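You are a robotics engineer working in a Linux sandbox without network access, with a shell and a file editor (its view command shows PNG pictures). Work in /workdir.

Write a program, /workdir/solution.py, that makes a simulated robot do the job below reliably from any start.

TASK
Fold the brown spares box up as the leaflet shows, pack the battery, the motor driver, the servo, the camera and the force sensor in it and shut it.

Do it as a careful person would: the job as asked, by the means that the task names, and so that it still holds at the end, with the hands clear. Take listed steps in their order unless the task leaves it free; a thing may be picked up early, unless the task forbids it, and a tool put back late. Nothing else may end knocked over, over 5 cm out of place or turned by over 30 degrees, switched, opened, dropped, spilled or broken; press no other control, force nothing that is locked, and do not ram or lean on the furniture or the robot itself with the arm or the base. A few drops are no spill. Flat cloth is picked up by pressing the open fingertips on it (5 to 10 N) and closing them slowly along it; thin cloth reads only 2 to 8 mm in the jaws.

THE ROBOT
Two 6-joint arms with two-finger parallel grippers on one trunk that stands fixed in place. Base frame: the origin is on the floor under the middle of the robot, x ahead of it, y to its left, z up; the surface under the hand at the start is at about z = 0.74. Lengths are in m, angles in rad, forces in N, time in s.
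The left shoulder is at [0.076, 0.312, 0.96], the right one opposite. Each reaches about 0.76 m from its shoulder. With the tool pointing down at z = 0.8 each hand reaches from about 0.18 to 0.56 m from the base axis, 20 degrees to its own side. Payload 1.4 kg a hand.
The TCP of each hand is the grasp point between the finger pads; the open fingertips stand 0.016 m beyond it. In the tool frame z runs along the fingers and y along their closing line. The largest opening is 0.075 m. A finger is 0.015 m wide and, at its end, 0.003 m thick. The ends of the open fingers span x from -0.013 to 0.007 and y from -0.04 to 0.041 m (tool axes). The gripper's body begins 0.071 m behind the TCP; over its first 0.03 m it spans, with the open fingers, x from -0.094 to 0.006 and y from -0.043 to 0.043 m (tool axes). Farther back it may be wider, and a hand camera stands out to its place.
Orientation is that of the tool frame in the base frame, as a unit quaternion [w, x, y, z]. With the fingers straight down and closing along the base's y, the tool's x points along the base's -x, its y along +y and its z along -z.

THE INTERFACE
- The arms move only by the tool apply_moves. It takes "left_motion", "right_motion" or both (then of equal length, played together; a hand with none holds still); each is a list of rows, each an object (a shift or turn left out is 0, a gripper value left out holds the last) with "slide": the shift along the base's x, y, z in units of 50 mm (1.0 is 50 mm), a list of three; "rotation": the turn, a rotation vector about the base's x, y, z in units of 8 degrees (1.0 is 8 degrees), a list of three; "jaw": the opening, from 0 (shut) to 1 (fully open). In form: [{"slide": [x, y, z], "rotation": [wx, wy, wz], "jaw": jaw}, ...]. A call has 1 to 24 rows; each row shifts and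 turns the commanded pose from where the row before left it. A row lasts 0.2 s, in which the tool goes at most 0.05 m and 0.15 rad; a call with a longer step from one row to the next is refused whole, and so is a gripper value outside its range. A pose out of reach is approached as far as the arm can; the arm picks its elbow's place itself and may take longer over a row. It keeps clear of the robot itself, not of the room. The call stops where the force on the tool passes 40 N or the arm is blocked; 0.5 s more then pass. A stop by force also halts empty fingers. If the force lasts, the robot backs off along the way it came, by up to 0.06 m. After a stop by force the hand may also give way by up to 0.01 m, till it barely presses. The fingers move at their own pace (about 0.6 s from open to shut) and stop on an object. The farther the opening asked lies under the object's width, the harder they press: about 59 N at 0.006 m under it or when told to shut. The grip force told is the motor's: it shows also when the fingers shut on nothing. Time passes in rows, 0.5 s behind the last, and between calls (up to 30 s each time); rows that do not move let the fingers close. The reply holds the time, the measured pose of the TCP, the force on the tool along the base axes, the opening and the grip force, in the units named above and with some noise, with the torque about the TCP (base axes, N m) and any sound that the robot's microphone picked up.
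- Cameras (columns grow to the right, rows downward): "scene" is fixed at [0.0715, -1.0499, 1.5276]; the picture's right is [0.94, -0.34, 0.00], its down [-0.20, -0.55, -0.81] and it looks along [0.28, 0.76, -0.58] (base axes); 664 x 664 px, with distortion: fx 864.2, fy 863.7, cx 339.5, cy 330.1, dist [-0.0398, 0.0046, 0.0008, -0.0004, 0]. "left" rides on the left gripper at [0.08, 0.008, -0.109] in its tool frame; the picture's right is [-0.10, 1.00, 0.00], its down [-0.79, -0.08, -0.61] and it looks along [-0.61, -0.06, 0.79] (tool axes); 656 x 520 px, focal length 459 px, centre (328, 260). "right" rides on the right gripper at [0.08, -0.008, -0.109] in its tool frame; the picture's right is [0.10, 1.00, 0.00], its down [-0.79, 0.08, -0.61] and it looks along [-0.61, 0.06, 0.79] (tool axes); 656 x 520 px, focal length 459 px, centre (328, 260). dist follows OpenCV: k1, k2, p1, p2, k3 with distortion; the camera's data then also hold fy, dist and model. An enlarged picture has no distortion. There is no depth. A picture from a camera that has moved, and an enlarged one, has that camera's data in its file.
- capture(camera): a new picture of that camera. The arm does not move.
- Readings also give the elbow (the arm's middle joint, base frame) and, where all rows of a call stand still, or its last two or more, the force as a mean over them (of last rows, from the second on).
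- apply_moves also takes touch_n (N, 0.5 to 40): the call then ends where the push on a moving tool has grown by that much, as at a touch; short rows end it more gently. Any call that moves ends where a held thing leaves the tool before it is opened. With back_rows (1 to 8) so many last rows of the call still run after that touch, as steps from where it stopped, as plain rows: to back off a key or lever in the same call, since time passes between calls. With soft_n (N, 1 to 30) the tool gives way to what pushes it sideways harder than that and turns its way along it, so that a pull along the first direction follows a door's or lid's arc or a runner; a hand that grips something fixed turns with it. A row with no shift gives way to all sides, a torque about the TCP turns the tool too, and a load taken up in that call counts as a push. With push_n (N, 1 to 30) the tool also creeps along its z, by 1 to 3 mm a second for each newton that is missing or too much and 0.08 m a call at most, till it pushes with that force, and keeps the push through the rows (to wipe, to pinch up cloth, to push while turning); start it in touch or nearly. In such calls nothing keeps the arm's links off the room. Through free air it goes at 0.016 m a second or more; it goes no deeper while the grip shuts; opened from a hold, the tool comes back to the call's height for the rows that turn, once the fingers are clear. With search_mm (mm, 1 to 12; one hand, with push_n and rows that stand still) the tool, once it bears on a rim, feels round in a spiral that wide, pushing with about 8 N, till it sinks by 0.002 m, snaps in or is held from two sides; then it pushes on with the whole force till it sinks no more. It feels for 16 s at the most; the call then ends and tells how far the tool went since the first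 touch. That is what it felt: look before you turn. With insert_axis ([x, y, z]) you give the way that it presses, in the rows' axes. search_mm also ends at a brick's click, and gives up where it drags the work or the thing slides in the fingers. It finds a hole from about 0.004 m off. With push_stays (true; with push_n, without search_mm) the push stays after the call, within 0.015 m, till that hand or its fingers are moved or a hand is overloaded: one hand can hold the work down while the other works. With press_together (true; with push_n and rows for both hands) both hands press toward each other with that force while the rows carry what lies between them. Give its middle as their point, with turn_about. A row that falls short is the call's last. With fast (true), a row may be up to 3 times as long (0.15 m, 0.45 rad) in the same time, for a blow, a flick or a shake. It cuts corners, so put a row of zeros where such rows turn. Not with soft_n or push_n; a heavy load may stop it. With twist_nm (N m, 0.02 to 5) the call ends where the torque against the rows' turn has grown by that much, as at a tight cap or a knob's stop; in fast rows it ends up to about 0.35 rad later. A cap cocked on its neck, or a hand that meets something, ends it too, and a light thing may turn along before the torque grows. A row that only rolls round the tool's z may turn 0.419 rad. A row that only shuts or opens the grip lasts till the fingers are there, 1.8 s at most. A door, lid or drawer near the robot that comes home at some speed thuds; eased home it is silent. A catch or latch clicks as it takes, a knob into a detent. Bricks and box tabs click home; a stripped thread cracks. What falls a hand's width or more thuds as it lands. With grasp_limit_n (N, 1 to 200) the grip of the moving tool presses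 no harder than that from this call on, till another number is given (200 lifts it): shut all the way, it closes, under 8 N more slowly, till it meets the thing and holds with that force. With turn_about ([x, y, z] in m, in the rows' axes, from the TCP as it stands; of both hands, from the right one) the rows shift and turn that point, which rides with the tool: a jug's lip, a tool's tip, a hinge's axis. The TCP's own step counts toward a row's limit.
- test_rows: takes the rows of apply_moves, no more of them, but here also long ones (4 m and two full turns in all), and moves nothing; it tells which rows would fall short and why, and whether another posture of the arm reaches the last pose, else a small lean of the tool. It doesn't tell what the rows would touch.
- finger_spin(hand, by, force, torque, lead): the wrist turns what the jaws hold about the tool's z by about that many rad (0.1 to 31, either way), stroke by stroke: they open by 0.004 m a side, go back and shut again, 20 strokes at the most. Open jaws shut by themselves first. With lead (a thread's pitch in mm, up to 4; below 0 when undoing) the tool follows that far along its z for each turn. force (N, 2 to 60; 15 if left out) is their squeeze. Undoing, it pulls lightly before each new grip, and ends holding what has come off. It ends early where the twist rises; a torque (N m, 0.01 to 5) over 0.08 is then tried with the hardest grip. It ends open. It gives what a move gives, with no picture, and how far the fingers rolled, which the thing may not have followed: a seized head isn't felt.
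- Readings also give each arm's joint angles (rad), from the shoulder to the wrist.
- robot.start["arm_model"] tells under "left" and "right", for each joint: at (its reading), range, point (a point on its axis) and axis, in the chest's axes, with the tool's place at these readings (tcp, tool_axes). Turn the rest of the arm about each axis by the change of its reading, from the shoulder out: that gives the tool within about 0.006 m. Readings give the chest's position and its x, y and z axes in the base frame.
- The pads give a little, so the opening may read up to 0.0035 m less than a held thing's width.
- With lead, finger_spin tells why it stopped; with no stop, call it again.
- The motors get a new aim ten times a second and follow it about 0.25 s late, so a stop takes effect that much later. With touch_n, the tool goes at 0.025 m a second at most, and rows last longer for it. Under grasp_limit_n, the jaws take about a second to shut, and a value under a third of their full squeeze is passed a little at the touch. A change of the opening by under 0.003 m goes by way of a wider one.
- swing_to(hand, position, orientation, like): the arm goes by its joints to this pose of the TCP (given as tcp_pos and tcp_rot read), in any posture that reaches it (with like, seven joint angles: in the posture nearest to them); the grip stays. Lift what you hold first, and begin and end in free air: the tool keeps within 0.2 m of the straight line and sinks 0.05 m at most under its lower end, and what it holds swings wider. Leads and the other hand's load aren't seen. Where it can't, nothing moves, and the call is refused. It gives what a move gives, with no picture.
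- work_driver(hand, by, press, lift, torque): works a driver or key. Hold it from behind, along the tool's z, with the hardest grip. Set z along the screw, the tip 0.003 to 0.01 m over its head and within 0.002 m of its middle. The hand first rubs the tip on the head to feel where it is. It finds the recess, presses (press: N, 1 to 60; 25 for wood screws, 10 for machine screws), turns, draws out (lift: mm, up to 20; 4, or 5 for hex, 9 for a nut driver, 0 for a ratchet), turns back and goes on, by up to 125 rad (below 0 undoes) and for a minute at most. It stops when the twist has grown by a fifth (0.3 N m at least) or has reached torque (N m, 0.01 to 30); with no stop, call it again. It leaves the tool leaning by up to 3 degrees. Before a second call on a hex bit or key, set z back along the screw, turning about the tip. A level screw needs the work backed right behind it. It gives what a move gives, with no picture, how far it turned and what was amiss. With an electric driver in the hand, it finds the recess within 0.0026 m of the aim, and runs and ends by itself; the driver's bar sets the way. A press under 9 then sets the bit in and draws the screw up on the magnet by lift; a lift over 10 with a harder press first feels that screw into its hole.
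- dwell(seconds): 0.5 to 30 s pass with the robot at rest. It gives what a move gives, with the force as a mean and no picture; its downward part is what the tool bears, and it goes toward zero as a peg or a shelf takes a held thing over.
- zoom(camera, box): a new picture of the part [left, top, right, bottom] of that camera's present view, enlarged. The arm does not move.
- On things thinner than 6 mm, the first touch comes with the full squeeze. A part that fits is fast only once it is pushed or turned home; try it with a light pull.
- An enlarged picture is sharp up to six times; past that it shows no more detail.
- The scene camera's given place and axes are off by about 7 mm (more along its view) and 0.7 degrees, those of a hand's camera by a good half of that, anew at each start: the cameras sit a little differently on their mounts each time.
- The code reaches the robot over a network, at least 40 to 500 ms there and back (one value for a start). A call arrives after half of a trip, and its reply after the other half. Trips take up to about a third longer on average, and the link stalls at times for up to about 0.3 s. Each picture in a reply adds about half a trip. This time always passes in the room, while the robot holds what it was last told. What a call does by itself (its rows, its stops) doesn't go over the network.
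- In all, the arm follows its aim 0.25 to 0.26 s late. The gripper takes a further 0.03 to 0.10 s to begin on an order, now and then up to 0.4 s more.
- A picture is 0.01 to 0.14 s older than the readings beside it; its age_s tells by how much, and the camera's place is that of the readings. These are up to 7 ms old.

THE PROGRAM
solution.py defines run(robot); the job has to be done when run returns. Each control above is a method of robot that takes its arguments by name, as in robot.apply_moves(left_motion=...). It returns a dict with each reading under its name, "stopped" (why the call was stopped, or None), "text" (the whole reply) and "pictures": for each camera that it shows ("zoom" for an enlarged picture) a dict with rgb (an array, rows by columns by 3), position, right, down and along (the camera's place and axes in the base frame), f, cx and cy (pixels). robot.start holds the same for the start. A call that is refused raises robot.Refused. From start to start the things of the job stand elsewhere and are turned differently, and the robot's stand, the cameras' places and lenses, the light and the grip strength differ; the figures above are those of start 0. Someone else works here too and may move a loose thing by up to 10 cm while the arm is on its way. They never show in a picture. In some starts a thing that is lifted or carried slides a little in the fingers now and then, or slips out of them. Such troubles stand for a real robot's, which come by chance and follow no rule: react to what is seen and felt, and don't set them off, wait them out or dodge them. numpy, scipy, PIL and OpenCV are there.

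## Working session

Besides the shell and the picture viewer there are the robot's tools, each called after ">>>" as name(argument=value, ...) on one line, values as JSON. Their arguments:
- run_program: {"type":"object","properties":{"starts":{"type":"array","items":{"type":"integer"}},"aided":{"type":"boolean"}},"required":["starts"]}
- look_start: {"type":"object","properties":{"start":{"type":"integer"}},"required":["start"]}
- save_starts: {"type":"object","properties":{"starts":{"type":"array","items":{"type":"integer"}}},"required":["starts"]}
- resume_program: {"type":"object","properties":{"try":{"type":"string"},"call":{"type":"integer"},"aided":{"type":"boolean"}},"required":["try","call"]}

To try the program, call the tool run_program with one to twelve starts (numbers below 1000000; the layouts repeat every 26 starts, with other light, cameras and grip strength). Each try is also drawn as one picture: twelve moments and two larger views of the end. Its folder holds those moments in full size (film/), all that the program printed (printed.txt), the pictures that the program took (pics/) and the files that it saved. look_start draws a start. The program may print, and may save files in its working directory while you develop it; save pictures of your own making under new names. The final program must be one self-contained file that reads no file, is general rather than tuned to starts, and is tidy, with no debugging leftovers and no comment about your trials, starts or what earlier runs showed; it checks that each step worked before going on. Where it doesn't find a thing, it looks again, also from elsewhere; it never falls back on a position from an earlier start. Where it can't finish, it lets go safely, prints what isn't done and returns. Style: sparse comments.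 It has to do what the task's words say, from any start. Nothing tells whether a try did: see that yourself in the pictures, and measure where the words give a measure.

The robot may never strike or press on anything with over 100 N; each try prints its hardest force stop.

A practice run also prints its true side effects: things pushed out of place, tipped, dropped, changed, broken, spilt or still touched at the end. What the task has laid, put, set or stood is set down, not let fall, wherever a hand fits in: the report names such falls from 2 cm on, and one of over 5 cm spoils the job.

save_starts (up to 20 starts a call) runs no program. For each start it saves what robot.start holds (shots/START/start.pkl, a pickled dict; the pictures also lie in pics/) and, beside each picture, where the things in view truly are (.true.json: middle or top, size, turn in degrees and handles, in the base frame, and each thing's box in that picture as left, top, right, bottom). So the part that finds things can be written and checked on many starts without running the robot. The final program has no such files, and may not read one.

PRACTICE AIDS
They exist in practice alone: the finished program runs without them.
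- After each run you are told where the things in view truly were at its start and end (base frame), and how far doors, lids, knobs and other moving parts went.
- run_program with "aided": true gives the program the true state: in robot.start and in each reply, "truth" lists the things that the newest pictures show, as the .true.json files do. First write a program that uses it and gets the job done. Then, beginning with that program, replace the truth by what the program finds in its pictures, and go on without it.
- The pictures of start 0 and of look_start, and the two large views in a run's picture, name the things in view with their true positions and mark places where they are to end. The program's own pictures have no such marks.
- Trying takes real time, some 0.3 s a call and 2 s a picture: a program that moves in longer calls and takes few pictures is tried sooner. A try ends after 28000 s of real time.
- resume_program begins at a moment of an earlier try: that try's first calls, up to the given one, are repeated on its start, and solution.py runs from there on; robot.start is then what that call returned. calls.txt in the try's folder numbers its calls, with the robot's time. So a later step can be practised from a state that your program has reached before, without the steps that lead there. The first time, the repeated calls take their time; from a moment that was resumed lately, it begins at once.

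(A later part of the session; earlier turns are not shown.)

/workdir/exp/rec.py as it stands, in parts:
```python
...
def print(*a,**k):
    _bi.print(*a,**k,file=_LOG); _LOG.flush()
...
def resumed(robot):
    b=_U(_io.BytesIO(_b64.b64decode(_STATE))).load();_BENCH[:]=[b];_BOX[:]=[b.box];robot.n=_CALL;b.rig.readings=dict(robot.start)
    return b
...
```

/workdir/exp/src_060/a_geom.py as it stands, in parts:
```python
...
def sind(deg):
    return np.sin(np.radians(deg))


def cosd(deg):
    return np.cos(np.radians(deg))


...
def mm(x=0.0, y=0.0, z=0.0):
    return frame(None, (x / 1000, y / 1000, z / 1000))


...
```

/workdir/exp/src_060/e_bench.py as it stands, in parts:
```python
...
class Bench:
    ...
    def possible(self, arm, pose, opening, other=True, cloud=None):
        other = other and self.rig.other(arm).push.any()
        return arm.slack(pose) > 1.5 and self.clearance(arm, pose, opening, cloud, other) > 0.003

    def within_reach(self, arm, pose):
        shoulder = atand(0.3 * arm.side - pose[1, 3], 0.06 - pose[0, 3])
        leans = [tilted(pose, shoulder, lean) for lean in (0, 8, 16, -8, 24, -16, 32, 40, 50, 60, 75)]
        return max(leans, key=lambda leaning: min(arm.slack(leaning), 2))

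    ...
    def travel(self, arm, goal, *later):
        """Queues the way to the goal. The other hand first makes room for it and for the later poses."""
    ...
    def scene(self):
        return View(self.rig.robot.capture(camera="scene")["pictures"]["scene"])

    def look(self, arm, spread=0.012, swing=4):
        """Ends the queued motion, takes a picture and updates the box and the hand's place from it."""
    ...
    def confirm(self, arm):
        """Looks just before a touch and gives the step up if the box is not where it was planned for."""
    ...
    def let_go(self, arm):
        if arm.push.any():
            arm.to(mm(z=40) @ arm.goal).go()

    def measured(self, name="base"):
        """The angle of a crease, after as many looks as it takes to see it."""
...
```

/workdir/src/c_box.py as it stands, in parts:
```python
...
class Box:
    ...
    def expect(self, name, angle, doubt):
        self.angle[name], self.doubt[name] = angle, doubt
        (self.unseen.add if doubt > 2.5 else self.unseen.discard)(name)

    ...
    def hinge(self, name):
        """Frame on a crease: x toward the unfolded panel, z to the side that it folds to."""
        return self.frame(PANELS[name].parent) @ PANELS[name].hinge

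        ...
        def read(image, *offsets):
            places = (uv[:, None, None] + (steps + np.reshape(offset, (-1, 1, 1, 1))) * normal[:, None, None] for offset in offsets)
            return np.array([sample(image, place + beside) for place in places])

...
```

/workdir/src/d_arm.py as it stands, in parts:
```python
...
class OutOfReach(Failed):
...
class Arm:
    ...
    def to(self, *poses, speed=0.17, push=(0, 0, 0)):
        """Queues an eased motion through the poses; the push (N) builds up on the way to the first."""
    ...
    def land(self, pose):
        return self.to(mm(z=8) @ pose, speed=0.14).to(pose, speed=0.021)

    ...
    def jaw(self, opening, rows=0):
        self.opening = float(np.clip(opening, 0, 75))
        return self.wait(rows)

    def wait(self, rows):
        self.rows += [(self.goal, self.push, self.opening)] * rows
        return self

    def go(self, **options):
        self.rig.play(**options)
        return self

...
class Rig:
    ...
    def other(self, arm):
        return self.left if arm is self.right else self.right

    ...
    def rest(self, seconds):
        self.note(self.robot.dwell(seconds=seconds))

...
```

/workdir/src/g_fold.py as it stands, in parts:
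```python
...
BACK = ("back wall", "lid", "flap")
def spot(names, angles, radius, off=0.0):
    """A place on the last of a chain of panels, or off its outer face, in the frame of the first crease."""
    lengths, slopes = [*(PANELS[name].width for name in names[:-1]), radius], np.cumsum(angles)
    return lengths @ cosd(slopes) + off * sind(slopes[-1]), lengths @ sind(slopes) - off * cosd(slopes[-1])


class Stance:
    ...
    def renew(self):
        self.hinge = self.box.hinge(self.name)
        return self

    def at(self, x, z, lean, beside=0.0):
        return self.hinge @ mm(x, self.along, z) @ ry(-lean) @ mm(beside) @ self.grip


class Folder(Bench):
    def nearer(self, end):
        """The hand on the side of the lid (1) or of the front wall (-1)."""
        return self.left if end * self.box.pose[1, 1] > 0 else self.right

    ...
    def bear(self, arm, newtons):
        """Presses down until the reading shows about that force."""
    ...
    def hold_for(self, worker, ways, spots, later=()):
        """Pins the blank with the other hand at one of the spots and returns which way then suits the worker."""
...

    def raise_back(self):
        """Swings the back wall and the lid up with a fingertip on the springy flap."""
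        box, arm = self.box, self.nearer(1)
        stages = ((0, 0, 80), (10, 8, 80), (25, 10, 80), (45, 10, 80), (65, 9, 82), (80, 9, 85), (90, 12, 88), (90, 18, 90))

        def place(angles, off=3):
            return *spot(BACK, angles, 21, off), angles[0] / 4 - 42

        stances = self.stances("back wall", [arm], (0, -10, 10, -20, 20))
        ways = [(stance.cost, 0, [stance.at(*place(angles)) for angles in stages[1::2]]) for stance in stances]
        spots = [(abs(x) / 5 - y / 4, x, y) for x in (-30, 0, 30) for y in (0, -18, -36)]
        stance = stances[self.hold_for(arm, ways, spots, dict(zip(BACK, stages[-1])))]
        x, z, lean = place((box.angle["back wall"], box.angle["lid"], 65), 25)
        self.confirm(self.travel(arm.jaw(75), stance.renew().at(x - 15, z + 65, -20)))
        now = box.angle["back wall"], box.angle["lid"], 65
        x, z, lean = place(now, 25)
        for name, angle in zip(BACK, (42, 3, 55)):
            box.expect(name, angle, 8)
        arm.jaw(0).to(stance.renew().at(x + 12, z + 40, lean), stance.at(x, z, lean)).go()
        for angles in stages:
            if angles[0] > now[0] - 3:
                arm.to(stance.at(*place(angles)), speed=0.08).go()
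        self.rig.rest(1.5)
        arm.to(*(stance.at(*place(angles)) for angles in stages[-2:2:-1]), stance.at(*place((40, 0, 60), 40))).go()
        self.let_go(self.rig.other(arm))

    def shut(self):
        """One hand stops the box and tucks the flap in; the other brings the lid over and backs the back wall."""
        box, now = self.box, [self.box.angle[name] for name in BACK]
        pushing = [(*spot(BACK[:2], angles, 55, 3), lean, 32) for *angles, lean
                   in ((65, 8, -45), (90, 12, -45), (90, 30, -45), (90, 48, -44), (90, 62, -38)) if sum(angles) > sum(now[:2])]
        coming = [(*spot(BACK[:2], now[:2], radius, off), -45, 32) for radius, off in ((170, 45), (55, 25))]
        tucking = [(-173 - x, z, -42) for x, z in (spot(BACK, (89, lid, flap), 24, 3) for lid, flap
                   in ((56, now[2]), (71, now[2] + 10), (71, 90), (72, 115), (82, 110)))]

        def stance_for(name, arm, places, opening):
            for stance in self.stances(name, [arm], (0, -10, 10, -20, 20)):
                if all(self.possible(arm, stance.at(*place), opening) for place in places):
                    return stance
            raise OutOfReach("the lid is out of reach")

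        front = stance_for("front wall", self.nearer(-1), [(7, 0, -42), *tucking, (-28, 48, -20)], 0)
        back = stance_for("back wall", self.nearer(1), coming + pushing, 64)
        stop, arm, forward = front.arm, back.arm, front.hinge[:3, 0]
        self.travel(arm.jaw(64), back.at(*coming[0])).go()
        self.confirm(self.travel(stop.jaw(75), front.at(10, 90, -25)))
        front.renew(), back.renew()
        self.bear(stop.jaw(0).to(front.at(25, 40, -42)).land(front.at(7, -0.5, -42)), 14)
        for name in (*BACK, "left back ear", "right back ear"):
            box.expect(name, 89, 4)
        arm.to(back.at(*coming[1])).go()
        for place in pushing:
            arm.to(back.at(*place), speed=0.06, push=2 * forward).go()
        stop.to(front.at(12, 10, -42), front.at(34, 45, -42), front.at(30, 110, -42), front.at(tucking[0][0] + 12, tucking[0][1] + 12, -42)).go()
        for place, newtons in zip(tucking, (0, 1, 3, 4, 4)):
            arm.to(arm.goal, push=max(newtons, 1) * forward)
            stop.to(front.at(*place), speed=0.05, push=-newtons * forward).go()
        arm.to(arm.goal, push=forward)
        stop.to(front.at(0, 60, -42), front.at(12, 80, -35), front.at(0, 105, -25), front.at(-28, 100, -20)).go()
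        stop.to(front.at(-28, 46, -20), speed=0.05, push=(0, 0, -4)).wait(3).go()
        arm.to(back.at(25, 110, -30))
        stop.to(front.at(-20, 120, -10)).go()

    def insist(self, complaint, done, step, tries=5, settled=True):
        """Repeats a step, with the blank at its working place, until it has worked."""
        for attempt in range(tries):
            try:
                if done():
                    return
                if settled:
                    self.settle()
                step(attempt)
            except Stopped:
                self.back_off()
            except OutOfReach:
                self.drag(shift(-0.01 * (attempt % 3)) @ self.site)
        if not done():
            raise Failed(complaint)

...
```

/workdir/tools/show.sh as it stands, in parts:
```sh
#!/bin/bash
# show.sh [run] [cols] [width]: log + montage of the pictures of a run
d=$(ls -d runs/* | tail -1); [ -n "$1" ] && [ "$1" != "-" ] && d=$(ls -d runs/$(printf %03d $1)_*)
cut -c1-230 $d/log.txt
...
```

View /workdir/runs/062_start7/film.png

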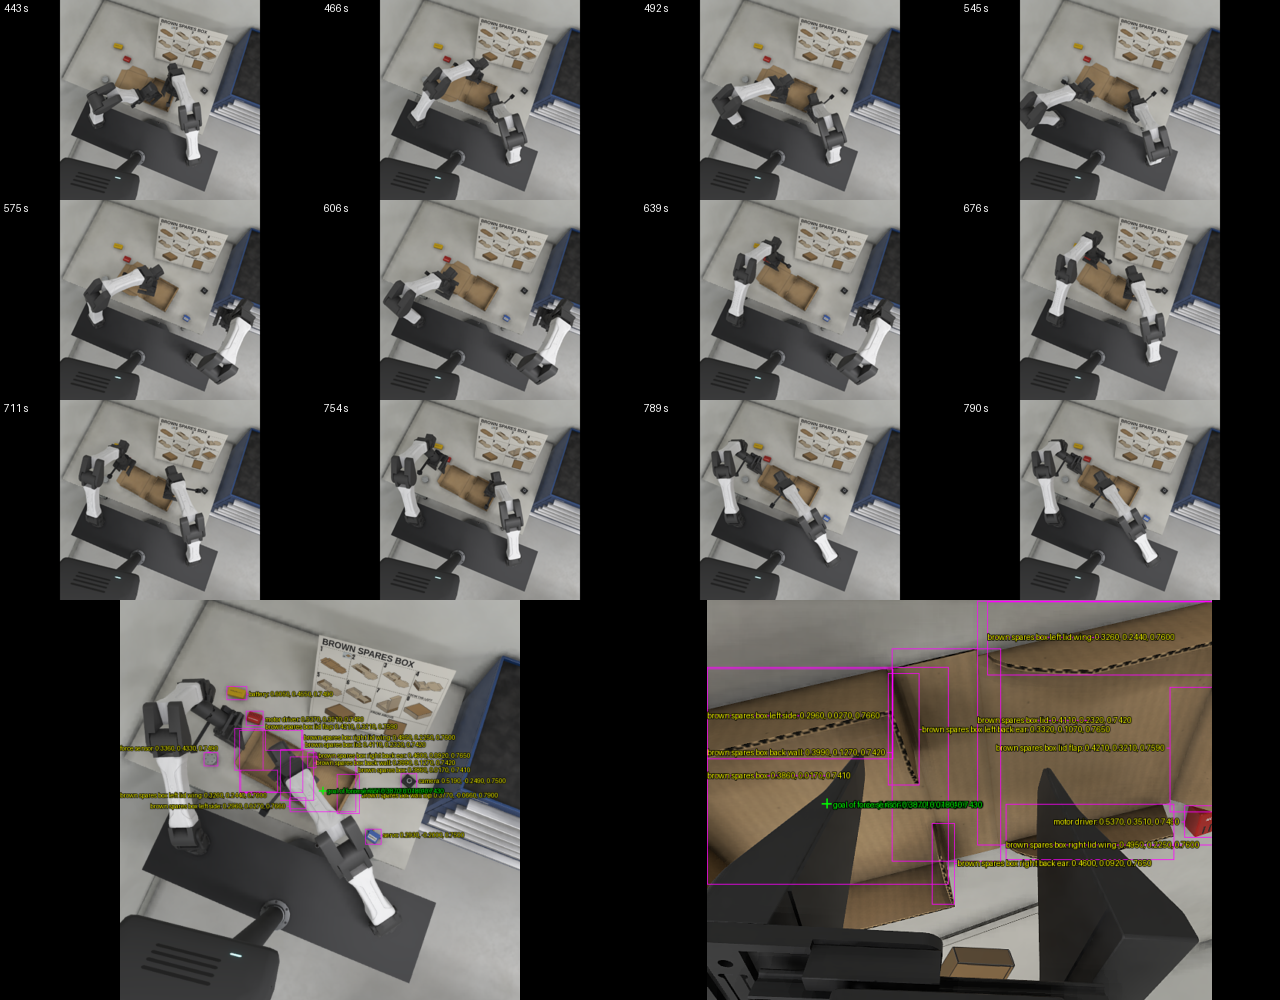

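```bash
cd /workdir && python3 - <<'E'
s=open('src/g_fold.py').read()
a=s.index("    def raise_back("); b=s.index("    def shut(")
s=s[:a]+'''    def raise_back(self):
        """Swings the back wall and the lid up with a finger's pad on the springy flap."""
        box, arm = self.box, self.nearer(1)
        stages = ((0, 0, 98), (10, 8, 98), (25, 10, 98), (45, 10, 98), (65, 9, 98), (80, 9, 98), (90, 12, 98), (90, 18, 98))

        def place(angles, off=1.5):
            return *spot(BACK, angles, 15, off), angles[0] / 4 - 30, -30

        stances = self.stances("back wall", [arm], (0, -10, 10, -20, 20))
        ways = [(stance.cost, 60, [stance.at(*place(angles)) for angles in stages[1::2]]) for stance in stances]
        spots = [(abs(x) / 5 - y / 4, x, y) for x in (-30, 0, 30) for y in (0, -18, -36)]
        stance = stances[self.hold_for(arm, ways, spots, dict(zip(BACK, stages[-1])))]
        x, z, *leaning = place((box.angle["back wall"], box.angle["lid"], 75), 22)
        self.confirm(self.travel(arm.jaw(75), stance.renew().at(x + 15, z + 45, *leaning)))
        now = box.angle["back wall"], box.angle["lid"], 75
        for name, angle in zip(BACK, (42, 3, 62)):
            box.expect(name, angle, 8)
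        arm.jaw(60).to(stance.renew().at(*place(now, 22))).go()
        for angles in stages:
            if angles[0] > now[0] - 3:
                push = -3 * stance.hinge[:3, :3] @ (cosd(sum(angles[:2])), 0, sind(sum(angles[:2])))
                arm.to(stance.at(*place(angles)), speed=0.08, push=push).go()
        self.rig.rest(1.5)
        arm.to(*(stance.at(*place(angles)) for angles in stages[-2:2:-1]), stance.at(*place((40, 0, 70), 40))).go()
        self.let_go(self.rig.other(arm))

'''+s[b:]
open('src/g_fold.py','w').write(s)
E
cat > exp/f8.py <<'E'
WATCH=0
def run(robot):
    global WATCH
    b=resumed(robot)
    try:
        b.raise_back()
        for n in BACK: print(n,b.measured(n))
        b.left.wait(1).go()
        if b.box.angle['back wall']<30: return
        WATCH=1
        b.shut()
        b.look(b.right)
        b.rig.rest(5)
    except Failed as e: print('FAILED',e)
    b.scene()
    b.left.wait(1).go()


E
./mk f8 061_start7 376
```

```text
(no output)
```

>>> resume_program(try="061_start7", call=376, aided=true)

```text
start 7: the program ran to its end; ended at 783 s after 23 calls; force stops 0; side effects: none; picture: runs/063_start7/film.png
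truly, at the start (base frame, m): brown spares box middle [0.429, -0.003, 0.741], turned 4.0 degrees; battery middle [0.605, 0.455, 0.749], turned 95.0 degrees; brown spares box inside top [0.428, -0.001, 0.743], turned 4.0 degrees; motor driver middle [0.534, 0.351, 0.749], turned -92.0 degrees; servo middle [0.293, -0.195, 0.75], turned -96.0 degrees; camera middle [0.519, -0.249, 0.75], turned -110.0 degrees; force sensor middle [0.336, 0.433, 0.749], turned -4.0 degrees; brown spares box left lid wing middle [0.309, 0.209, 0.741], turned to 0.0 degrees (shut 90.0, open 0.0); brown spares box lid middle [0.415, 0.213, 0.741], turned to 0.0 degrees (shut 90.0, open 0.0); brown spares box left back ear middle [0.306, 0.099, 0.741], turned to 0.0 degrees (shut 90.0, open 0.0); brown spares box lid flap middle [0.408, 0.313, 0.741], turned to 0.0 degrees (shut 90.0, open 0.0); brown spares box back wall middle [0.421, 0.107, 0.741], turned to -0.0 degrees (shut 90.0, open 0.0); brown spares box right lid wing middle [0.52, 0.223, 0.741], turned to 0.0 degrees (shut 90.0, open 0.0); brown spares box left side middle [0.313, -0.011, 0.741], turned to 0.0 degrees (shut 90.0, open 0.0); brown spares box right back ear middle [0.537, 0.114, 0.741], turned to 0.0 degrees (shut 90.0, open 0.0); top tool chest drawer middle [0.611, -0.7, 0.872], slid to 0.0 (shut 0.0, open 0.375)
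truly, at the end (base frame, m): brown spares box middle [0.387, 0.017, 0.741], turned -6.0 degrees; battery middle [0.605, 0.455, 0.749], turned 95.0 degrees; brown spares box inside top [0.387, 0.019, 0.743], turned -6.0 degrees; motor driver middle [0.537, 0.351, 0.749], turned -88.0 degrees; servo middle [0.293, -0.2, 0.75], turned -102.0 degrees; camera middle [0.519, -0.249, 0.75], turned -110.0 degrees; force sensor middle [0.336, 0.433, 0.749], turned -4.0 degrees; brown spares box left back ear middle [0.332, 0.107, 0.765], turned to 89.3 degrees (shut 90.0, open 0.0); brown spares box left side middle [0.296, 0.027, 0.766], turned to 90.0 degrees (shut 90.0, open 0.0); brown spares box lid flap middle [0.42, 0.313, 0.797], turned to 64.6 degrees (shut 90.0, open 0.0); brown spares box back wall middle [0.399, 0.127, 0.741], turned to -0.0 degrees (shut 90.0, open 0.0); brown spares box left lid wing middle [0.326, 0.238, 0.779], turned to 95.1 degrees (shut 90.0, open 0.0); brown spares box right back ear middle [0.46, 0.093, 0.766], turned to 89.3 degrees (shut 90.0, open 0.0); brown spares box lid middle [0.411, 0.23, 0.76], turned to 13.0 degrees (shut 90.0, open 0.0); brown spares box wall top middle [0.377, -0.066, 0.79], turned to 78.6 degrees (shut 90.0, open 0.0); brown spares box inner wall middle [0.378, -0.062, 0.767], turned to 100.4 degrees (shut 90.0, open 0.0)
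truly, parts that move: brown spares box left lid wing turns from 90 (shut) to 0 (open) degrees: 0 at the start, 0 to 95.1 on the way, 95.1 at the end; brown spares box lid turns from 90 (shut) to 0 (open) degrees: 0 at the start, -0.1 to 45.8 on the way, 13 at the end; brown spares box left back ear turns from 90 (shut) to 0 (open) degrees: 0 at the start, 0 to 89.3 on the way, 89.3 at the end; brown spares box lid flap turns from 90 (shut) to 0 (open) degrees: 0 at the start, 0 to 81.6 on the way, 64.6 at the end; brown spares box back wall turns from 90 (shut) to 0 (open) degrees: -0 at the start, -0 to 12.6 on the way, -0 at the end; brown spares box right lid wing turns from 90 (shut) to 0 (open) degrees: 0 at the start, 0 to 97.7 on the way, 97.7 at the end; brown spares box left side turns from 90 (shut) to 0 (open) degrees: 0 at the start, 0 to 90 on the way, 90 at the end; brown spares box right back ear turns from 90 (shut) to 0 (open) degrees: 0 at the start, 0 to 89.4 on the way, 89.3 at the end
```

```bash
cd /workdir && ./lg 063 | awk '!(/fit/ && $1==p){print} {p=(/fit/?$1:"")}'
```

```text
hold 3 4 0.030 5.84 0
#377 t746 r 30,-18,43 d 1,-1,1 F -3,-2,-0 w0.1 | box 387,18,-6 wt=78 flap=64 lw=95 fw=90 iw=100 rs=90 rw=98 ls=90 rbe=89 lbe=89
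  #378 fit 164/192 box 391,24,-5.0 cam 0,-0,1,0,10,0
#379 t750 r 30,-18,3 d -2,-2,-2 F -5,-3,18 w0.1 | box 387,18,-6
#380 t751 r 30,-18,3 d -2,-2,-3 F -5,-2,23 w0.1 | box 387,18,-6
#381 t753 l -14,312,71 d -1,0,1 F -3,-1,1 w75.2 | box 387,18,-6
  #382 fit 173/238 box 390,24,-5.1 cam -0,0,2,5,-1,-0
#383 t756 l -14,297,26 d 1,2,2 F 0,1,2 w59.8 | box 387,18,-6
#384 t757 l -14,271,32 d -1,1,-2 F 1,5,1 w60.2 | box 387,18,-6 flap=79
#385 t758 l -14,257,88 d -2,3,-3 F -1,3,-1 w60.2 | box 387,18,-6 flap=82 lid=9
#386 t760 l -14,227,139 d -1,2,-2 F 4,3,-1 w60.1 | box 387,18,-6 lid=24
#387 t762 l -14,173,187 d -1,1,-5 F 1,1,-1 w60.1 | box 387,18,-6 flap=75 lid=46 bw=13
#388 t764 l -14,108,213 d -4,-0,-3 F -2,1,0 w60.1 | box 387,18,-6 lid=13 bw=0
#389 t765 l -14,53,217 d -2,3,-3 F -5,3,-2 w60.1 | box 387,18,-6
#390 t766 l -14,8,209 d -5,4,-4 F -3,3,-2 w60.1 | box 387,18,-6
#391 t768 l -14,-8,203 d -5,4,-3 F -1,2,-0 w60.1 | box 387,18,-6
#393 t773 l -14,253,175 d -0,2,-1 F -5,-1,-1 w60.1 | box 387,18,-6 flap=65
#394 t774 r 31,-18,43 d 0,-1,-1 F 4,1,-1 w0.1 | box 387,17,-6
#395 t777 r -82,76,69 d -1,-2,-2 F 3,2,-1 w75.1 | box 387,17,-6
  #396 fit 322/355 box 391,26,-5.0 cam 0,0,-2,-5,7,0 bw=0~1(-0) lid=14~1(13) flap=52~4(65)
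back wall 0.1040700364773334
lid 13.591290100803528
#397 t781 l -67,295,133 d 1,-1,1 F -3,1,-1 w75.2 | box 387,17,-6
  #398 fit 288/345 box 388,22,-4.9 cam -0,0,1,-3,3,-0 flap=61~1(65)
flap 60.81628784812743
#399 t783 l -65,299,132 d 1,-1,1 F -3,-0,0 w75.2 | box 387,17,-6
```

```bash
cd /workdir && python3 - <<'E'
s=open('src/g_fold.py').read()
a=s.index("    def raise_back("); b=s.index("    def shut(")
s=s[:a]+'''    def raise_back(self):
        """Swings the back wall up by the flap, keeping the lid taut so that only the lower crease gives."""
        box, arm = self.box, self.nearer(1)

        def on_flap():
            now = [box.angle[name] for name in BACK]
            lean = np.clip(sum(now) - 90, -20, 15)
            return *spot(BACK, (*now[:2], lean + 90 - sum(now[:2])), 20), lean

        def raised(angle):
            lean = min(angle, angle / 10 + 18) - 20
            return *spot(BACK, (angle, 4, lean + 86 - angle), 20 + angle / 40), lean

        stances = self.stances("back wall", [arm], (0, -10, 10, -20, 20, -30, 30))
        ways = [(stance.cost, 20, [stance.at(*place) for place in (on_flap(), raised(50), raised(75), raised(93))]) for stance in stances]
        spots = [(abs(x) / 5 - y / 4, x, y) for x in (-30, 0, 30) for y in (0, -18, -36)]
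        stance = stances[self.hold_for(arm, ways, spots, {"back wall": 90, "lid": 8, "flap": 10})]
        self.confirm(self.travel(arm.jaw(75), mm(z=45) @ stance.renew().at(*on_flap())))
        arm.jaw(50).to(stance.renew().at(*on_flap()), speed=0.1).jaw(0, 3).go()
        angles = np.arange(93, box.angle["back wall"] + box.angle["lid"] + 3, -12)[::-1]
        for name, angle in zip(BACK, (42, 3, 58)):
            box.expect(name, angle, 8)
        for angle in angles:
            arm.to(stance.at(*raised(angle)), speed=0.09, push=4 * stance.hinge[:3, :3] @ (cosd(angle), 0, sind(angle))).go()
        self.rig.rest(1)
        arm.to(*(stance.at(*raised(angle)) for angle in (80, 65)), stance.at(*on_flap())).jaw(75, 3).go()
        arm.to(self.within_reach(arm, mm(z=50) @ arm.goal)).go()
        self.let_go(self.rig.other(arm))

'''+s[b:]
open('src/g_fold.py','w').write(s)
open('lg','w').write('''#!/bin/bash
d=$(ls -d runs/${1}* | tail -1); tac $d/log.txt | awk '!(/ fit / && $1==p){print} {p=(/ fit /?$1:"")}' | tac | cut -c1-200 | tail -n ${2:-200}
''')
E
./mk f8 061_start7 376
```

```text
(no output)
```

>>> resume_program(try="061_start7", call=376, aided=true)

```text
start 7: the program ran to its end; ended at 830 s after 48 calls; force stops 0; side effects: spares lid is still touched; picture: runs/064_start7/film.png
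truly, at the start (base frame, m): brown spares box middle [0.429, -0.003, 0.741], turned 4.0 degrees; battery middle [0.605, 0.455, 0.749], turned 95.0 degrees; brown spares box inside top [0.428, -0.001, 0.743], turned 4.0 degrees; motor driver middle [0.534, 0.351, 0.749], turned -92.0 degrees; servo middle [0.293, -0.195, 0.75], turned -96.0 degrees; camera middle [0.519, -0.249, 0.75], turned -110.0 degrees; force sensor middle [0.336, 0.433, 0.749], turned -4.0 degrees; brown spares box left lid wing middle [0.309, 0.209, 0.741], turned to 0.0 degrees (shut 90.0, open 0.0); brown spares box lid middle [0.415, 0.213, 0.741], turned to 0.0 degrees (shut 90.0, open 0.0); brown spares box left back ear middle [0.306, 0.099, 0.741], turned to 0.0 degrees (shut 90.0, open 0.0); brown spares box lid flap middle [0.408, 0.313, 0.741], turned to 0.0 degrees (shut 90.0, open 0.0); brown spares box back wall middle [0.421, 0.107, 0.741], turned to -0.0 degrees (shut 90.0, open 0.0); brown spares box right lid wing middle [0.52, 0.223, 0.741], turned to 0.0 degrees (shut 90.0, open 0.0); brown spares box left side middle [0.313, -0.011, 0.741], turned to 0.0 degrees (shut 90.0, open 0.0); brown spares box right back ear middle [0.537, 0.114, 0.741], turned to 0.0 degrees (shut 90.0, open 0.0); top tool chest drawer middle [0.611, -0.7, 0.872], slid to 0.0 (shut 0.0, open 0.375)
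truly, at the end (base frame, m): brown spares box middle [0.386, 0.004, 0.741], turned -6.0 degrees; battery middle [0.605, 0.455, 0.749], turned 95.0 degrees; brown spares box inside top [0.387, 0.006, 0.743], turned -6.0 degrees; motor driver middle [0.537, 0.351, 0.749], turned -88.0 degrees; servo middle [0.293, -0.2, 0.75], turned -102.0 degrees; camera middle [0.519, -0.249, 0.75], turned -110.0 degrees; force sensor middle [0.336, 0.433, 0.749], turned -4.0 degrees; brown spares box lid middle [0.397, 0.101, 0.865], turned to 35.0 degrees (shut 90.0, open 0.0); brown spares box wall top middle [0.378, -0.079, 0.79], turned to 78.6 degrees (shut 90.0, open 0.0); brown spares box left lid wing middle [0.31, 0.091, 0.866], turned to 95.0 degrees (shut 90.0, open 0.0); brown spares box back wall middle [0.397, 0.101, 0.763], turned to 62.9 degrees (shut 90.0, open 0.0); brown spares box right lid wing middle [0.479, 0.073, 0.866], turned to 97.6 degrees (shut 90.0, open 0.0); brown spares box inner wall middle [0.378, -0.075, 0.767], turned to 100.4 degrees (shut 90.0, open 0.0); brown spares box lid flap middle [0.394, 0.074, 0.957], turned to 45.3 degrees (shut 90.0, open 0.0); brown spares box front wall middle [0.377, -0.082, 0.766], turned to 89.5 degrees (shut 90.0, open 0.0); brown spares box left back ear middle [0.331, 0.094, 0.765], turned to 89.7 degrees (shut 90.0, open 0.0)
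truly, parts that move: brown spares box left lid wing turns from 90 (shut) to 0 (open) degrees: 0 at the start, 0 to 95.1 on the way, 95 at the end; brown spares box lid turns from 90 (shut) to 0 (open) degrees: 0 at the start, -0.4 to 60.2 on the way, 35 at the end; brown spares box left back ear turns from 90 (shut) to 0 (open) degrees: 0 at the start, 0 to 90.1 on the way, 89.7 at the end; brown spares box lid flap turns from 90 (shut) to 0 (open) degrees: 0 at the start, 0 to 102.1 on the way, 45.3 at the end; brown spares box back wall turns from 90 (shut) to 0 (open) degrees: -0 at the start, -0 to 90.6 on the way, 62.9 at the end; brown spares box right lid wing turns from 90 (shut) to 0 (open) degrees: 0 at the start, 0 to 97.7 on the way, 97.6 at the end; brown spares box left side turns from 90 (shut) to 0 (open) degrees: 0 at the start, 0 to 90 on the way, 90 at the end; brown spares box right back ear turns from 90 (shut) to 0 (open) degrees: 0 at the start, 0 to 90.1 on the way, 90 at the end
```

```bash
cd /workdir && ./lg 064
```

```text
hold 3 24 0.044 3.34 75
#377 t744 r 0,0,43 d 1,-0,1 F 2,1,0 w74.9 | box 387,18,-6 wt=78 flap=64 lw=95 fw=90 iw=100 rs=90 rw=98 ls=90 rbe=89 lbe=89
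  #378 fit 187/247 box 390,25,-4.8 cam 0,0,-1,-11,-6,-0
#379 t748 r 0,0,3 d -2,-2,-1 F -2,-5,25 w74.8 | box 387,18,-6
#380 t750 l -14,305,66 d -1,1,0 F -3,-2,1 w75.2 | box 387,18,-6
  #381 fit 181/235 box 390,23,-4.4 cam 0,-0,0,-3,4,0 flap=63~1(64)
#382 t753 l -14,305,21 d 0,-1,1 F -1,1,2 w2.0 | box 387,18,-6 flap=70
#383 t755 l -14,297,66 d -0,4,-1 F 5,-1,-1 w2.0 | box 387,18,-6 flap=66 lid=5
#384 t756 l -14,279,108 d -0,3,0 F -1,-2,-4 w2.0 | box 387,19,-6 flap=63 lid=11
#385 t757 l -14,257,147 d 0,3,0 F 1,-0,-3 w2.0 | box 387,19,-6 flap=53 bw=27
#386 t759 l -14,227,180 d 3,5,-0 F -2,-0,-4 w2.0 | box 388,20,-7 flap=42 bw=39
#387 t760 l -14,190,206 d 1,3,0 F -3,1,-5 w2.0 | box 387,21,-6 flap=31 bw=52
#388 t762 l -14,150,224 d 1,0,2 F -3,1,-8 w2.0 | box 388,21,-7 flap=19 lid=8 bw=67
#389 t763 l -14,106,233 d 1,2,1 F -2,2,-9 w2.0 | box 388,21,-7 flap=10 bw=79
#390 t764 l -14,61,234 d 2,4,1 F -5,7,-14 w2.0 | box 388,22,-7 flap=1 lid=7 bw=90
#392 t769 l -14,233,169 d -0,0,2 F -1,0,0 w74.7 | box 388,22,-7 flap=37 lid=-0 bw=36
#393 t771 l -14,233,219 d 1,1,1 F -1,1,-2 w74.7 | box 388,22,-7
#394 t772 r -1,2,43 d 0,0,-1 F -2,-1,-2 w74.9 | box 387,21,-7
#395 t776 r -59,-399,200 d -0,1,-1 F 2,-0,-1 w74.9 | box 387,21,-7
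#396 t779 l -61,76,93 d 1,2,1 F 0,-1,1 w74.7 | box 387,21,-7
  #397 fit 239/270 box 389,29,-5.1 cam 0,-0,1,8,10,0 bw=36~1(35) lid=3~2(-0) flap=58~8
back wall 35.820964430336204
lid 2.584285502387056
#398 t783 l -67,245,226 d 1,0,-1 F -1,-0,-1 w74.7 | box 387,21,-7
  #399 fit 416/489 box 390,30,-5.3 cam 0,-0,0,6,3,0 flap=34~1(37)
flap 33.7001794334244
#400 t785 l -68,244,226 d 0,-0,0 F -0,0,-1 w74.7 | box 387,21,-7
#401 t788 l -14,313,68 d 0,1,2 F -5,-2,1 w63.9 | box 387,21,-7
#402 t792 r -14,-96,91 d -1,-2,0 F -3,-1,0 w74.9 | box 387,21,-7
  #403 fit 209/238 box 391,29,-5.4 cam -0,0,1,-3,2,0
#405 t796 r -14,-93,1 d -1,-1,1 F 0,-2,10 w0.0 | box 387,21,-7
#406 t798 l -14,208,18 d -4,11,4 F 2,15,18 w63.9 | box 386,18,-8 bw=38
#407 t800 l -14,148,74 d -2,-1,0 F 2,2,-2 w64.1 | box 387,17,-9/tilt3 lid=2 bw=60
#408 t801 l -14,101,81 d -1,1,-0 F 2,3,-1 w64.1 | box 387,17,-9/tilt4 lid=4 bw=87
#409 t803 l -14,84,76 d -1,-0,2 F 1,3,1 w63.8 | box 388,17,-9/tilt4 lid=19 bw=91
#410 t804 l -14,71,66 d -1,-1,6 F 1,4,3 w63.8 | box 388,17,-9/tilt5 lid=39
#411 t805 l -14,65,58 d -2,0,2 F -3,2,1 w63.8 | box 387,17,-9/tilt1 lid=55
#412 t807 r -14,-82,159 d -1,-4,-5 F 0,-5,-2 w0.0 | box 387,14,-9 flap=34 lid=50
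#413 t809 l -14,65,58 d -3,-1,6 F -2,5,5 w63.8 r -14,-70,147 d -2,-9,-6 F -0,-3,0 w0.0 | box 387,13,-9 flap=65 lid=47
#414 t811 l -14,65,58 d -2,-2,5 F -3,1,3 w63.9 r -14,-89,98 d -1,3,2 F 0,1,2 w0.0 | box 386,12,-9 flap=38 lid=49
#415 t812 l -14,65,58 d -3,-5,5 F -1,2,2 w63.9 r -14,-77,84 d -1,5,4 F -1,-0,1 w0.0 | box 386,10,-9
#416 t814 l -14,65,58 d -1,-7,6 F 4,0,-1 w63.9 r -14,-67,78 d -1,5,6 F -3,-2,0 w0.0 | box 387,5,-8 lid=47
#417 t815 l -14,65,58 d -2,-7,6 F 3,-1,0 w63.9 r -14,-72,51 d 0,6,8 F -2,-1,4 w0.0 | box 387,8,-8 flap=49 lid=50 bw=90
#418 t817 l -14,65,58 d -3,-4,10 F 1,8,8 w63.9 r -14,-58,101 d -2,-12,-3 F 3,-6,-0 w0.0 | box 387,5,-8 flap=79 lid=39 bw=90
#419 t820 r -14,-58,47 d -1,-8,-3 F 0,-4,4 w0.0 | box 389,12,-7 flap=102 lid=60 bw=84
#420 t821 l -14,111,111 d -1,-2,0 F 1,0,-2 w64.0 r -14,-66,121 d -1,1,-1 F -2,-2,-2 w0.0 | box 386,4,-6 flap=45 lid=35 bw=63
#420 t821 | box 386,4,-6
  #421 fit 189/257 box 392,12,-4.3 cam -0,-0,-1,-1,1,-0 bw=28~2(63) lid=82~2(35) flap=119~6(45) rbe=88~1 rw=101~2(98) lbe=89~1(90) lw=94~10(95)
#424 t830 l -14,129,111 d -1,-1,0 F 1,-1,-1 w64.0 | box 386,4,-6
```

```bash
cd /workdir && python3 - <<'E'
s=open('src/g_fold.py').read()
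s=s.replace("zip(BACK, (42, 3, 58))","zip(BACK, (36, 0, 44))")
s=s.replace("for angle in (80, 65)), stance.at(*on_flap())).jaw(75, 3).go()","for angle in (78, 60)), stance.at(*spot(BACK, (38, 0, 85), 20), 33)).wait(3)\n        arm.to(stance.at(*on_flap())).jaw(75, 3).go()")
a=s.index("    def shut("); b=s.index("    def insist(")
s=s[:a]+'''    def shut(self):
        """One hand stops the box and tucks the flap in; the other brings the lid over and backs the back wall."""
        box, now = self.box, [self.box.angle[name] for name in BACK]
        coming = [(*spot(BACK[:2], now[:2], radius, off), -45) for radius, off in ((170, 35), (55, 14))]
        pushing = [(opening, (*spot(BACK[:2], np.maximum(angles, now[:2]), 53 + angles[1] / 10, 3), -45, opening / 2))
                   for *angles, opening in ((50, 4, 20), (70, 8, 45), (90, 12, 62), (90, 32, 62), (90, 48, 62))]

        def on_flap(lid, flap, off=3):
            x, z = spot(BACK, (89, lid, flap), 24, off)
            return -173 - x, z, -42

        def stance_for(name, arm, places, opening):
            for stance in self.stances(name, [arm], (0, -10, 10, -20, 20)):
                if all(self.possible(arm, stance.at(*place), opening) for place in places):
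                    return stance
            raise OutOfReach("the lid is out of reach")

        front = stance_for("front wall", self.nearer(-1), [(5, 0, -42), (48, 130, -42), on_flap(70, 115), (-28, 48, -20)], 0)
        back = stance_for("back wall", self.nearer(1), [*coming, pushing[-1][1], (-3, 35, -16, -31)], 62)
        stop, arm, forward = front.arm, back.arm, front.hinge[:3, 0]
        self.travel(arm.jaw(0), back.at(*coming[0])).go()
        self.confirm(self.travel(stop.jaw(75), front.at(10, 90, -25)))
        front.renew(), back.renew()
        self.bear(stop.jaw(0).to(front.at(25, 40, -42)).land(front.at(5, -0.5, -42)), 16)
        for name, angle, doubt in (("back wall", 88, 2), ("lid", 71, 5), ("flap", now[2], 4)):
            box.expect(name, angle, doubt)
        arm.to(back.at(*coming[1])).go()
        for opening, place in pushing:
            arm.jaw(opening).to(back.at(*place), speed=0.06, push=2 * forward).go()
        arm.to(back.at(-2, 36, -38, -31), speed=0.05, push=2 * forward).go()
        arm.to(back.at(-2, 35, -15, -31), speed=0.05, push=2 * forward + (0, 0, -3)).wait(3).go()
        arm.to(back.at(-1, 35, -32, -31), speed=0.05, push=(0, 0, -2)).go()
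        x, z, _ = on_flap(60, now[2], 12)
        self.look(stop.to(front.at(14, 10, -42), front.at(48, 45, -42), front.at(48, z, -42), front.at(x, z, -42)))
        self.scene()
        front.renew()
        lid, flap = box.angle["lid"], box.angle["flap"]
        for *angles, newtons in ((lid + 1, flap, 0), (72, 70, 2), (71, 92, 3), (72, 115, 4), (82, 110, 4)):
            arm.to(arm.goal, push=newtons / 2 * forward + (0, 0, -2))
            stop.to(front.at(*on_flap(*angles)), speed=0.05, push=-newtons * forward).go()
        arm.to(arm.goal, push=(0, 0, -1))
        stop.to(front.at(0, 60, -42), front.at(12, 80, -35), front.at(0, 105, -25), front.at(-28, 100, -20)).go()
        stop.to(front.at(-28, 46, -20), speed=0.05, push=(0, 0, -4)).wait(3).go()
        arm.to(back.at(25, 110, -30))
        stop.to(front.at(-20, 120, -10)).go()

'''+s[b:]
open('src/g_fold.py','w').write(s)
E
sed -i 's/        WATCH=1/        WATCH=0/' exp/f8.py; ./mk f8 061_start7 376
```

```text
(no output)
```

>>> resume_program(try="061_start7", call=376, aided=true)

```text
start 7: the program ran to its end; ended at 841 s after 53 calls; force stops 0; side effects: spares flap is still touched; picture: runs/065_start7/film.png
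truly, at the start (base frame, m): brown spares box middle [0.429, -0.003, 0.741], turned 4.0 degrees; battery middle [0.605, 0.455, 0.749], turned 95.0 degrees; brown spares box inside top [0.428, -0.001, 0.743], turned 4.0 degrees; motor driver middle [0.534, 0.351, 0.749], turned -92.0 degrees; servo middle [0.293, -0.195, 0.75], turned -96.0 degrees; camera middle [0.519, -0.249, 0.75], turned -110.0 degrees; force sensor middle [0.336, 0.433, 0.749], turned -4.0 degrees; brown spares box left lid wing middle [0.309, 0.209, 0.741], turned to 0.0 degrees (shut 90.0, open 0.0); brown spares box lid middle [0.415, 0.213, 0.741], turned to 0.0 degrees (shut 90.0, open 0.0); brown spares box left back ear middle [0.306, 0.099, 0.741], turned to 0.0 degrees (shut 90.0, open 0.0); brown spares box lid flap middle [0.408, 0.313, 0.741], turned to 0.0 degrees (shut 90.0, open 0.0); brown spares box back wall middle [0.421, 0.107, 0.741], turned to -0.0 degrees (shut 90.0, open 0.0); brown spares box right lid wing middle [0.52, 0.223, 0.741], turned to 0.0 degrees (shut 90.0, open 0.0); brown spares box left side middle [0.313, -0.011, 0.741], turned to 0.0 degrees (shut 90.0, open 0.0); brown spares box right back ear middle [0.537, 0.114, 0.741], turned to 0.0 degrees (shut 90.0, open 0.0); top tool chest drawer middle [0.611, -0.7, 0.872], slid to 0.0 (shut 0.0, open 0.375)
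truly, at the end (base frame, m): brown spares box middle [0.384, 0.011, 0.741], turned -7.0 degrees; battery middle [0.605, 0.455, 0.749], turned 95.0 degrees; motor driver middle [0.537, 0.351, 0.749], turned -88.0 degrees; servo middle [0.293, -0.2, 0.75], turned -102.0 degrees; camera middle [0.519, -0.249, 0.75], turned -110.0 degrees; force sensor middle [0.336, 0.433, 0.749], turned -4.0 degrees; brown spares box lid flap middle [0.376, -0.062, 0.868], turned to -6.6 degrees (shut 90.0, open 0.0); brown spares box wall top middle [0.375, -0.072, 0.79], turned to 78.7 degrees (shut 90.0, open 0.0); brown spares box lid middle [0.386, 0.028, 0.824], turned to 70.6 degrees (shut 90.0, open 0.0); brown spares box back wall middle [0.395, 0.099, 0.766], turned to 84.4 degrees (shut 90.0, open 0.0); brown spares box inner wall middle [0.375, -0.069, 0.767], turned to 100.2 degrees (shut 90.0, open 0.0); brown spares box front wall middle [0.374, -0.076, 0.766], turned to 89.5 degrees (shut 90.0, open 0.0); brown spares box left lid wing middle [0.3, 0.027, 0.808], turned to 94.1 degrees (shut 90.0, open 0.0); brown spares box left back ear middle [0.33, 0.101, 0.765], turned to 89.2 degrees (shut 90.0, open 0.0); brown spares box right back ear middle [0.458, 0.086, 0.765], turned to 89.3 degrees (shut 90.0, open 0.0); brown spares box right lid wing middle [0.469, 0.007, 0.808], turned to 97.0 degrees (shut 90.0, open 0.0)
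truly, parts that move: brown spares box left lid wing turns from 90 (shut) to 0 (open) degrees: 0 at the start, 0 to 95.1 on the way, 94.1 at the end; brown spares box lid turns from 90 (shut) to 0 (open) degrees: 0 at the start, -0.6 to 93.4 on the way, 70.6 at the end; brown spares box left back ear turns from 90 (shut) to 0 (open) degrees: 0 at the start, 0 to 90.1 on the way, 89.2 at the end; brown spares box lid flap turns from 90 (shut) to 0 (open) degrees: 0 at the start, -47 to 83.8 on the way, -6.6 at the end; brown spares box back wall turns from 90 (shut) to 0 (open) degrees: -0 at the start, -0 to 90.6 on the way, 84.4 at the end; brown spares box right lid wing turns from 90 (shut) to 0 (open) degrees: 0 at the start, 0 to 97.7 on the way, 97 at the end; brown spares box left side turns from 90 (shut) to 0 (open) degrees: 0 at the start, 0 to 90 on the way, 89.9 at the end; brown spares box right back ear turns from 90 (shut) to 0 (open) degrees: 0 at the start, 0 to 90.1 on the way, 89.3 at the end
```

```bash
cd /workdir && ./lg 065 | tail -n +15
```

```text
#390 t765 l -14,61,234 d 1,5,1 F -5,5,-13 w2.0 | box 389,23,-7/tilt1 flap=1 bw=90
#393 t773 l -14,261,145 d -0,-0,1 F -3,-1,-0 w75.1 | box 388,24,-7 flap=37 lid=-0 bw=36
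#394 t775 l -14,261,195 d 1,1,-0 F 1,-0,-1 w75.1 | box 388,24,-7
#395 t776 r -1,3,43 d -2,1,-1 F 0,-0,-2 w74.9 | box 387,22,-7
#396 t780 r -60,-399,200 d -2,-0,0 F -3,1,-1 w74.9 | box 387,22,-7
#397 t783 l -65,124,91 d 0,-0,-0 F -0,-1,1 w75.1 | box 387,22,-7
  #398 fit 329/385 box 390,30,-5.0 cam 0,-0,2,6,8,0 bw=34~1(35) lid=2~1(-1) flap=44~8(37)
back wall 33.64453430627371
lid 2.247891499793779
#399 t789 l -67,256,218 d -1,-0,-2 F 0,-0,-2 w75.1 | box 387,22,-7
  #400 fit 401/468 box 389,30,-5.2 cam 0,-0,0,4,2,0 flap=33~1(37)
flap 33.41256245849493
#401 t791 l -67,256,218 d 0,1,-0 F -3,0,-2 w75.1 | box 387,22,-7
#402 t795 l -14,286,96 d -1,-1,4 F -3,-2,1 w0.0 | box 387,22,-7
#403 t798 r -14,-96,91 d -2,-1,-0 F -4,-2,1 w74.9 | box 387,22,-7
  #404 fit 215/248 box 391,30,-5.3 cam 0,0,1,-5,2,0
#405 t802 r -14,-91,1 d -3,-1,-0 F 0,-6,16 w0.5 | box 387,22,-7
#406 t804 l -14,180,48 d -1,2,-0 F 3,2,-1 w0.0 | box 386,19,-8 lid=2 bw=46
#407 t806 l -14,158,73 d 0,-1,-1 F 2,1,-3 w20.3 | box 387,19,-8/tilt1 bw=52
#408 t807 l -14,133,83 d -0,-2,-1 F 3,2,-2 w45.0 | box 386,19,-8/tilt1 bw=70
#409 t808 l -14,100,81 d 0,-1,2 F 3,2,-1 w62.0 | box 385,19,-7/tilt3 lid=4 bw=89
#410 t810 l -14,81,77 d -1,-0,2 F -2,3,2 w62.0 | box 385,19,-7/tilt3 lid=23 bw=91
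#411 t811 l -14,67,68 d -1,-1,4 F 0,4,3 w62.0 | box 385,19,-7/tilt4 lid=42
#412 t812 l -14,60,57 d -2,-1,2 F 0,2,0 w62.0 | box 385,19,-7 lid=60
#413 t814 l -14,55,45 d -1,-0,4 F -1,6,9 w61.5 | box 385,19,-7 flap=36 lid=84
#414 t816 l -14,59,53 d -1,1,-1 F 4,-2,-1 w62.1 | box 385,20,-7 lid=78 bw=86
#415 t818 r -14,-77,145 d -2,1,2 F -1,1,1 w0.5 | box 385,20,-7
  #416 fit 160/161 box 389,29,-5.8 cam 0,0,-0,3,-1,0 lid=77~1(77) flap=36~3(36)
#418 t821 l -13,60,53 d -1,0,-1 F 1,0,-0 w62.1 r -14,-95,79 d -0,0,1 F 0,-1,3 w0.5 | box 385,20,-7 lid=80 bw=87
#419 t822 l -13,60,53 d -1,1,-2 F -4,0,0 w62.1 r -14,-84,86 d -1,1,-1 F 1,-2,-0 w0.5 | box 386,22,-8 flap=43 bw=86
#420 t824 l -13,60,53 d 0,2,-2 F -0,0,-0 w62.1 r -14,-76,83 d -1,1,3 F 2,-2,3 w0.5 | box 387,23,-7 flap=48
#421 t825 l -13,60,53 d -0,3,-3 F 2,3,-0 w62.1 r -14,-67,78 d -2,2,4 F -2,-5,2 w0.5 | box 387,25,-7 flap=38 lid=83
#422 t827 l -13,60,53 d -0,3,-3 F 1,3,1 w62.0 r -14,-72,51 d -2,4,8 F -1,-5,6 w0.5 | box 387,26,-7 flap=14 lid=91 bw=87
#423 t829 l -13,60,53 d -0,1,-2 F -0,-1,-0 w62.3 r -14,-58,101 d -1,1,0 F -5,-4,-0 w0.5 | box 385,14,-7 flap=23 lid=76 bw=86
#424 t831 r -14,-58,47 d -3,-2,2 F -0,-4,11 w0.5 | box 385,15,-7 flap=-47 lw=94 lid=93 bw=87
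#425 t833 l -14,112,111 d 0,-3,-2 F -1,-1,-2 w62.3 r -14,-66,121 d -0,0,-1 F 0,-1,-1 w0.5 | box 384,11,-7 flap=-7 lid=71 bw=84
#425 t833 | box 384,11,-7
  #426 fit 137/146 box 392,19,-4.7 cam 0,0,-1,5,-3,0 flap=44~2(-7)
#429 t841 l -15,122,111 d 1,-3,-1 F -0,-0,-1 w62.3 | box 384,11,-7
```

```bash
cd /workdir && python3 - <<'E'
s=open('src/g_fold.py').read()
s=s.replace("zip(BACK, (36, 0, 44))","zip(BACK, (36, 0, 37))")
s=s.replace("for angle in (78, 60)), stance.at(*spot(BACK, (38, 0, 85), 20), 33)).wait(3)\n        arm.to(stance.at(*on_flap())).jaw(75, 3).go()","for angle in (78, 60)), stance.at(*on_flap())).jaw(75, 3).go()")
s=s.replace('''        def on_flap(lid, flap, off=3):
            x, z = spot(BACK, (89, lid, flap), 24, off)
            return -173 - x, z, -42
''','''        def at_edge(lid, flap, off=0):
            x, z = spot(BACK, (87, lid, flap), 40)
            return off - 168 - x, z - 9, min(0, 20 - 0.42 * flap)
''')
s=s.replace("[(5, 0, -42), (48, 130, -42), on_flap(70, 115), (-28, 48, -20)]","[(5, 0, -42), at_edge(65, 40), at_edge(72, 113), (-28, 48, -15)]")
a=s.index("        arm.to(back.at(-1, 35, -32, -31)"); b=s.index("    def insist(")
s=s[:a]+'''        arm.to(back.at(-1, 35, -38, -31), speed=0.05, push=forward + (0, 0, -2)).go()
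        self.look(stop.to(front.at(14, 10, -42), front.at(48, 45, -30), front.at(45, 140, -10)))
        self.scene()
        front.renew()
        lid, flap = box.angle["lid"] + box.angle["back wall"] - 87, box.angle["flap"]
        stop.to(front.at(*at_edge(lid, flap, 14))).go()
        for *angles, newtons in ((lid, flap, 0), ((lid + 72) / 2, (flap + 80) / 2, 1.5), (72, 85, 3), (72, 113, 4)):
            arm.to(arm.goal, push=(1 + newtons / 2) * forward + (0, 0, -2))
            stop.to(front.at(*at_edge(*angles)), speed=0.05, push=-newtons * forward).go()
        stop.to(front.at(-17, 54, -42), speed=0.05, push=stop.push)
        arm.to(back.at(-2, 35, -21, -31), speed=0.05, push=3 * forward + (0, 0, -6)).wait(2).go()
        arm.to(back.at(-2, 35, -13, -31), speed=0.05, push=(0, 0, -6))
        stop.to(front.at(15, 62, -42), front.at(15, 100, -25), front.at(-28, 90, -15)).go()
        stop.to(front.at(-28, 46, -15), speed=0.05, push=(0, 0, -4)).wait(3).go()
        arm.to(back.at(25, 110, -30))
        stop.to(front.at(-20, 140, -10)).go()
        box.expect("lid", 89, 4), box.expect("flap", 89, 4)

'''+s[b:]
s=s.replace('(("back wall", 88, 2), ("lid", 71, 5)','(("back wall", 86, 2), ("lid", 71, 5)')
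open('src/g_fold.py','w').write(s)
E
cat > exp/f9.py <<'E'
def run(robot):
    b=resumed(robot)
    try:
        b.shut()
        b.look(b.right)
        b.scene()
        b.rig.rest(5)
    except Failed as e: print('FAILED',e)
    b.left.wait(1).go()


E
./mk f9 065_start7 401
```

```text
(no output)
```

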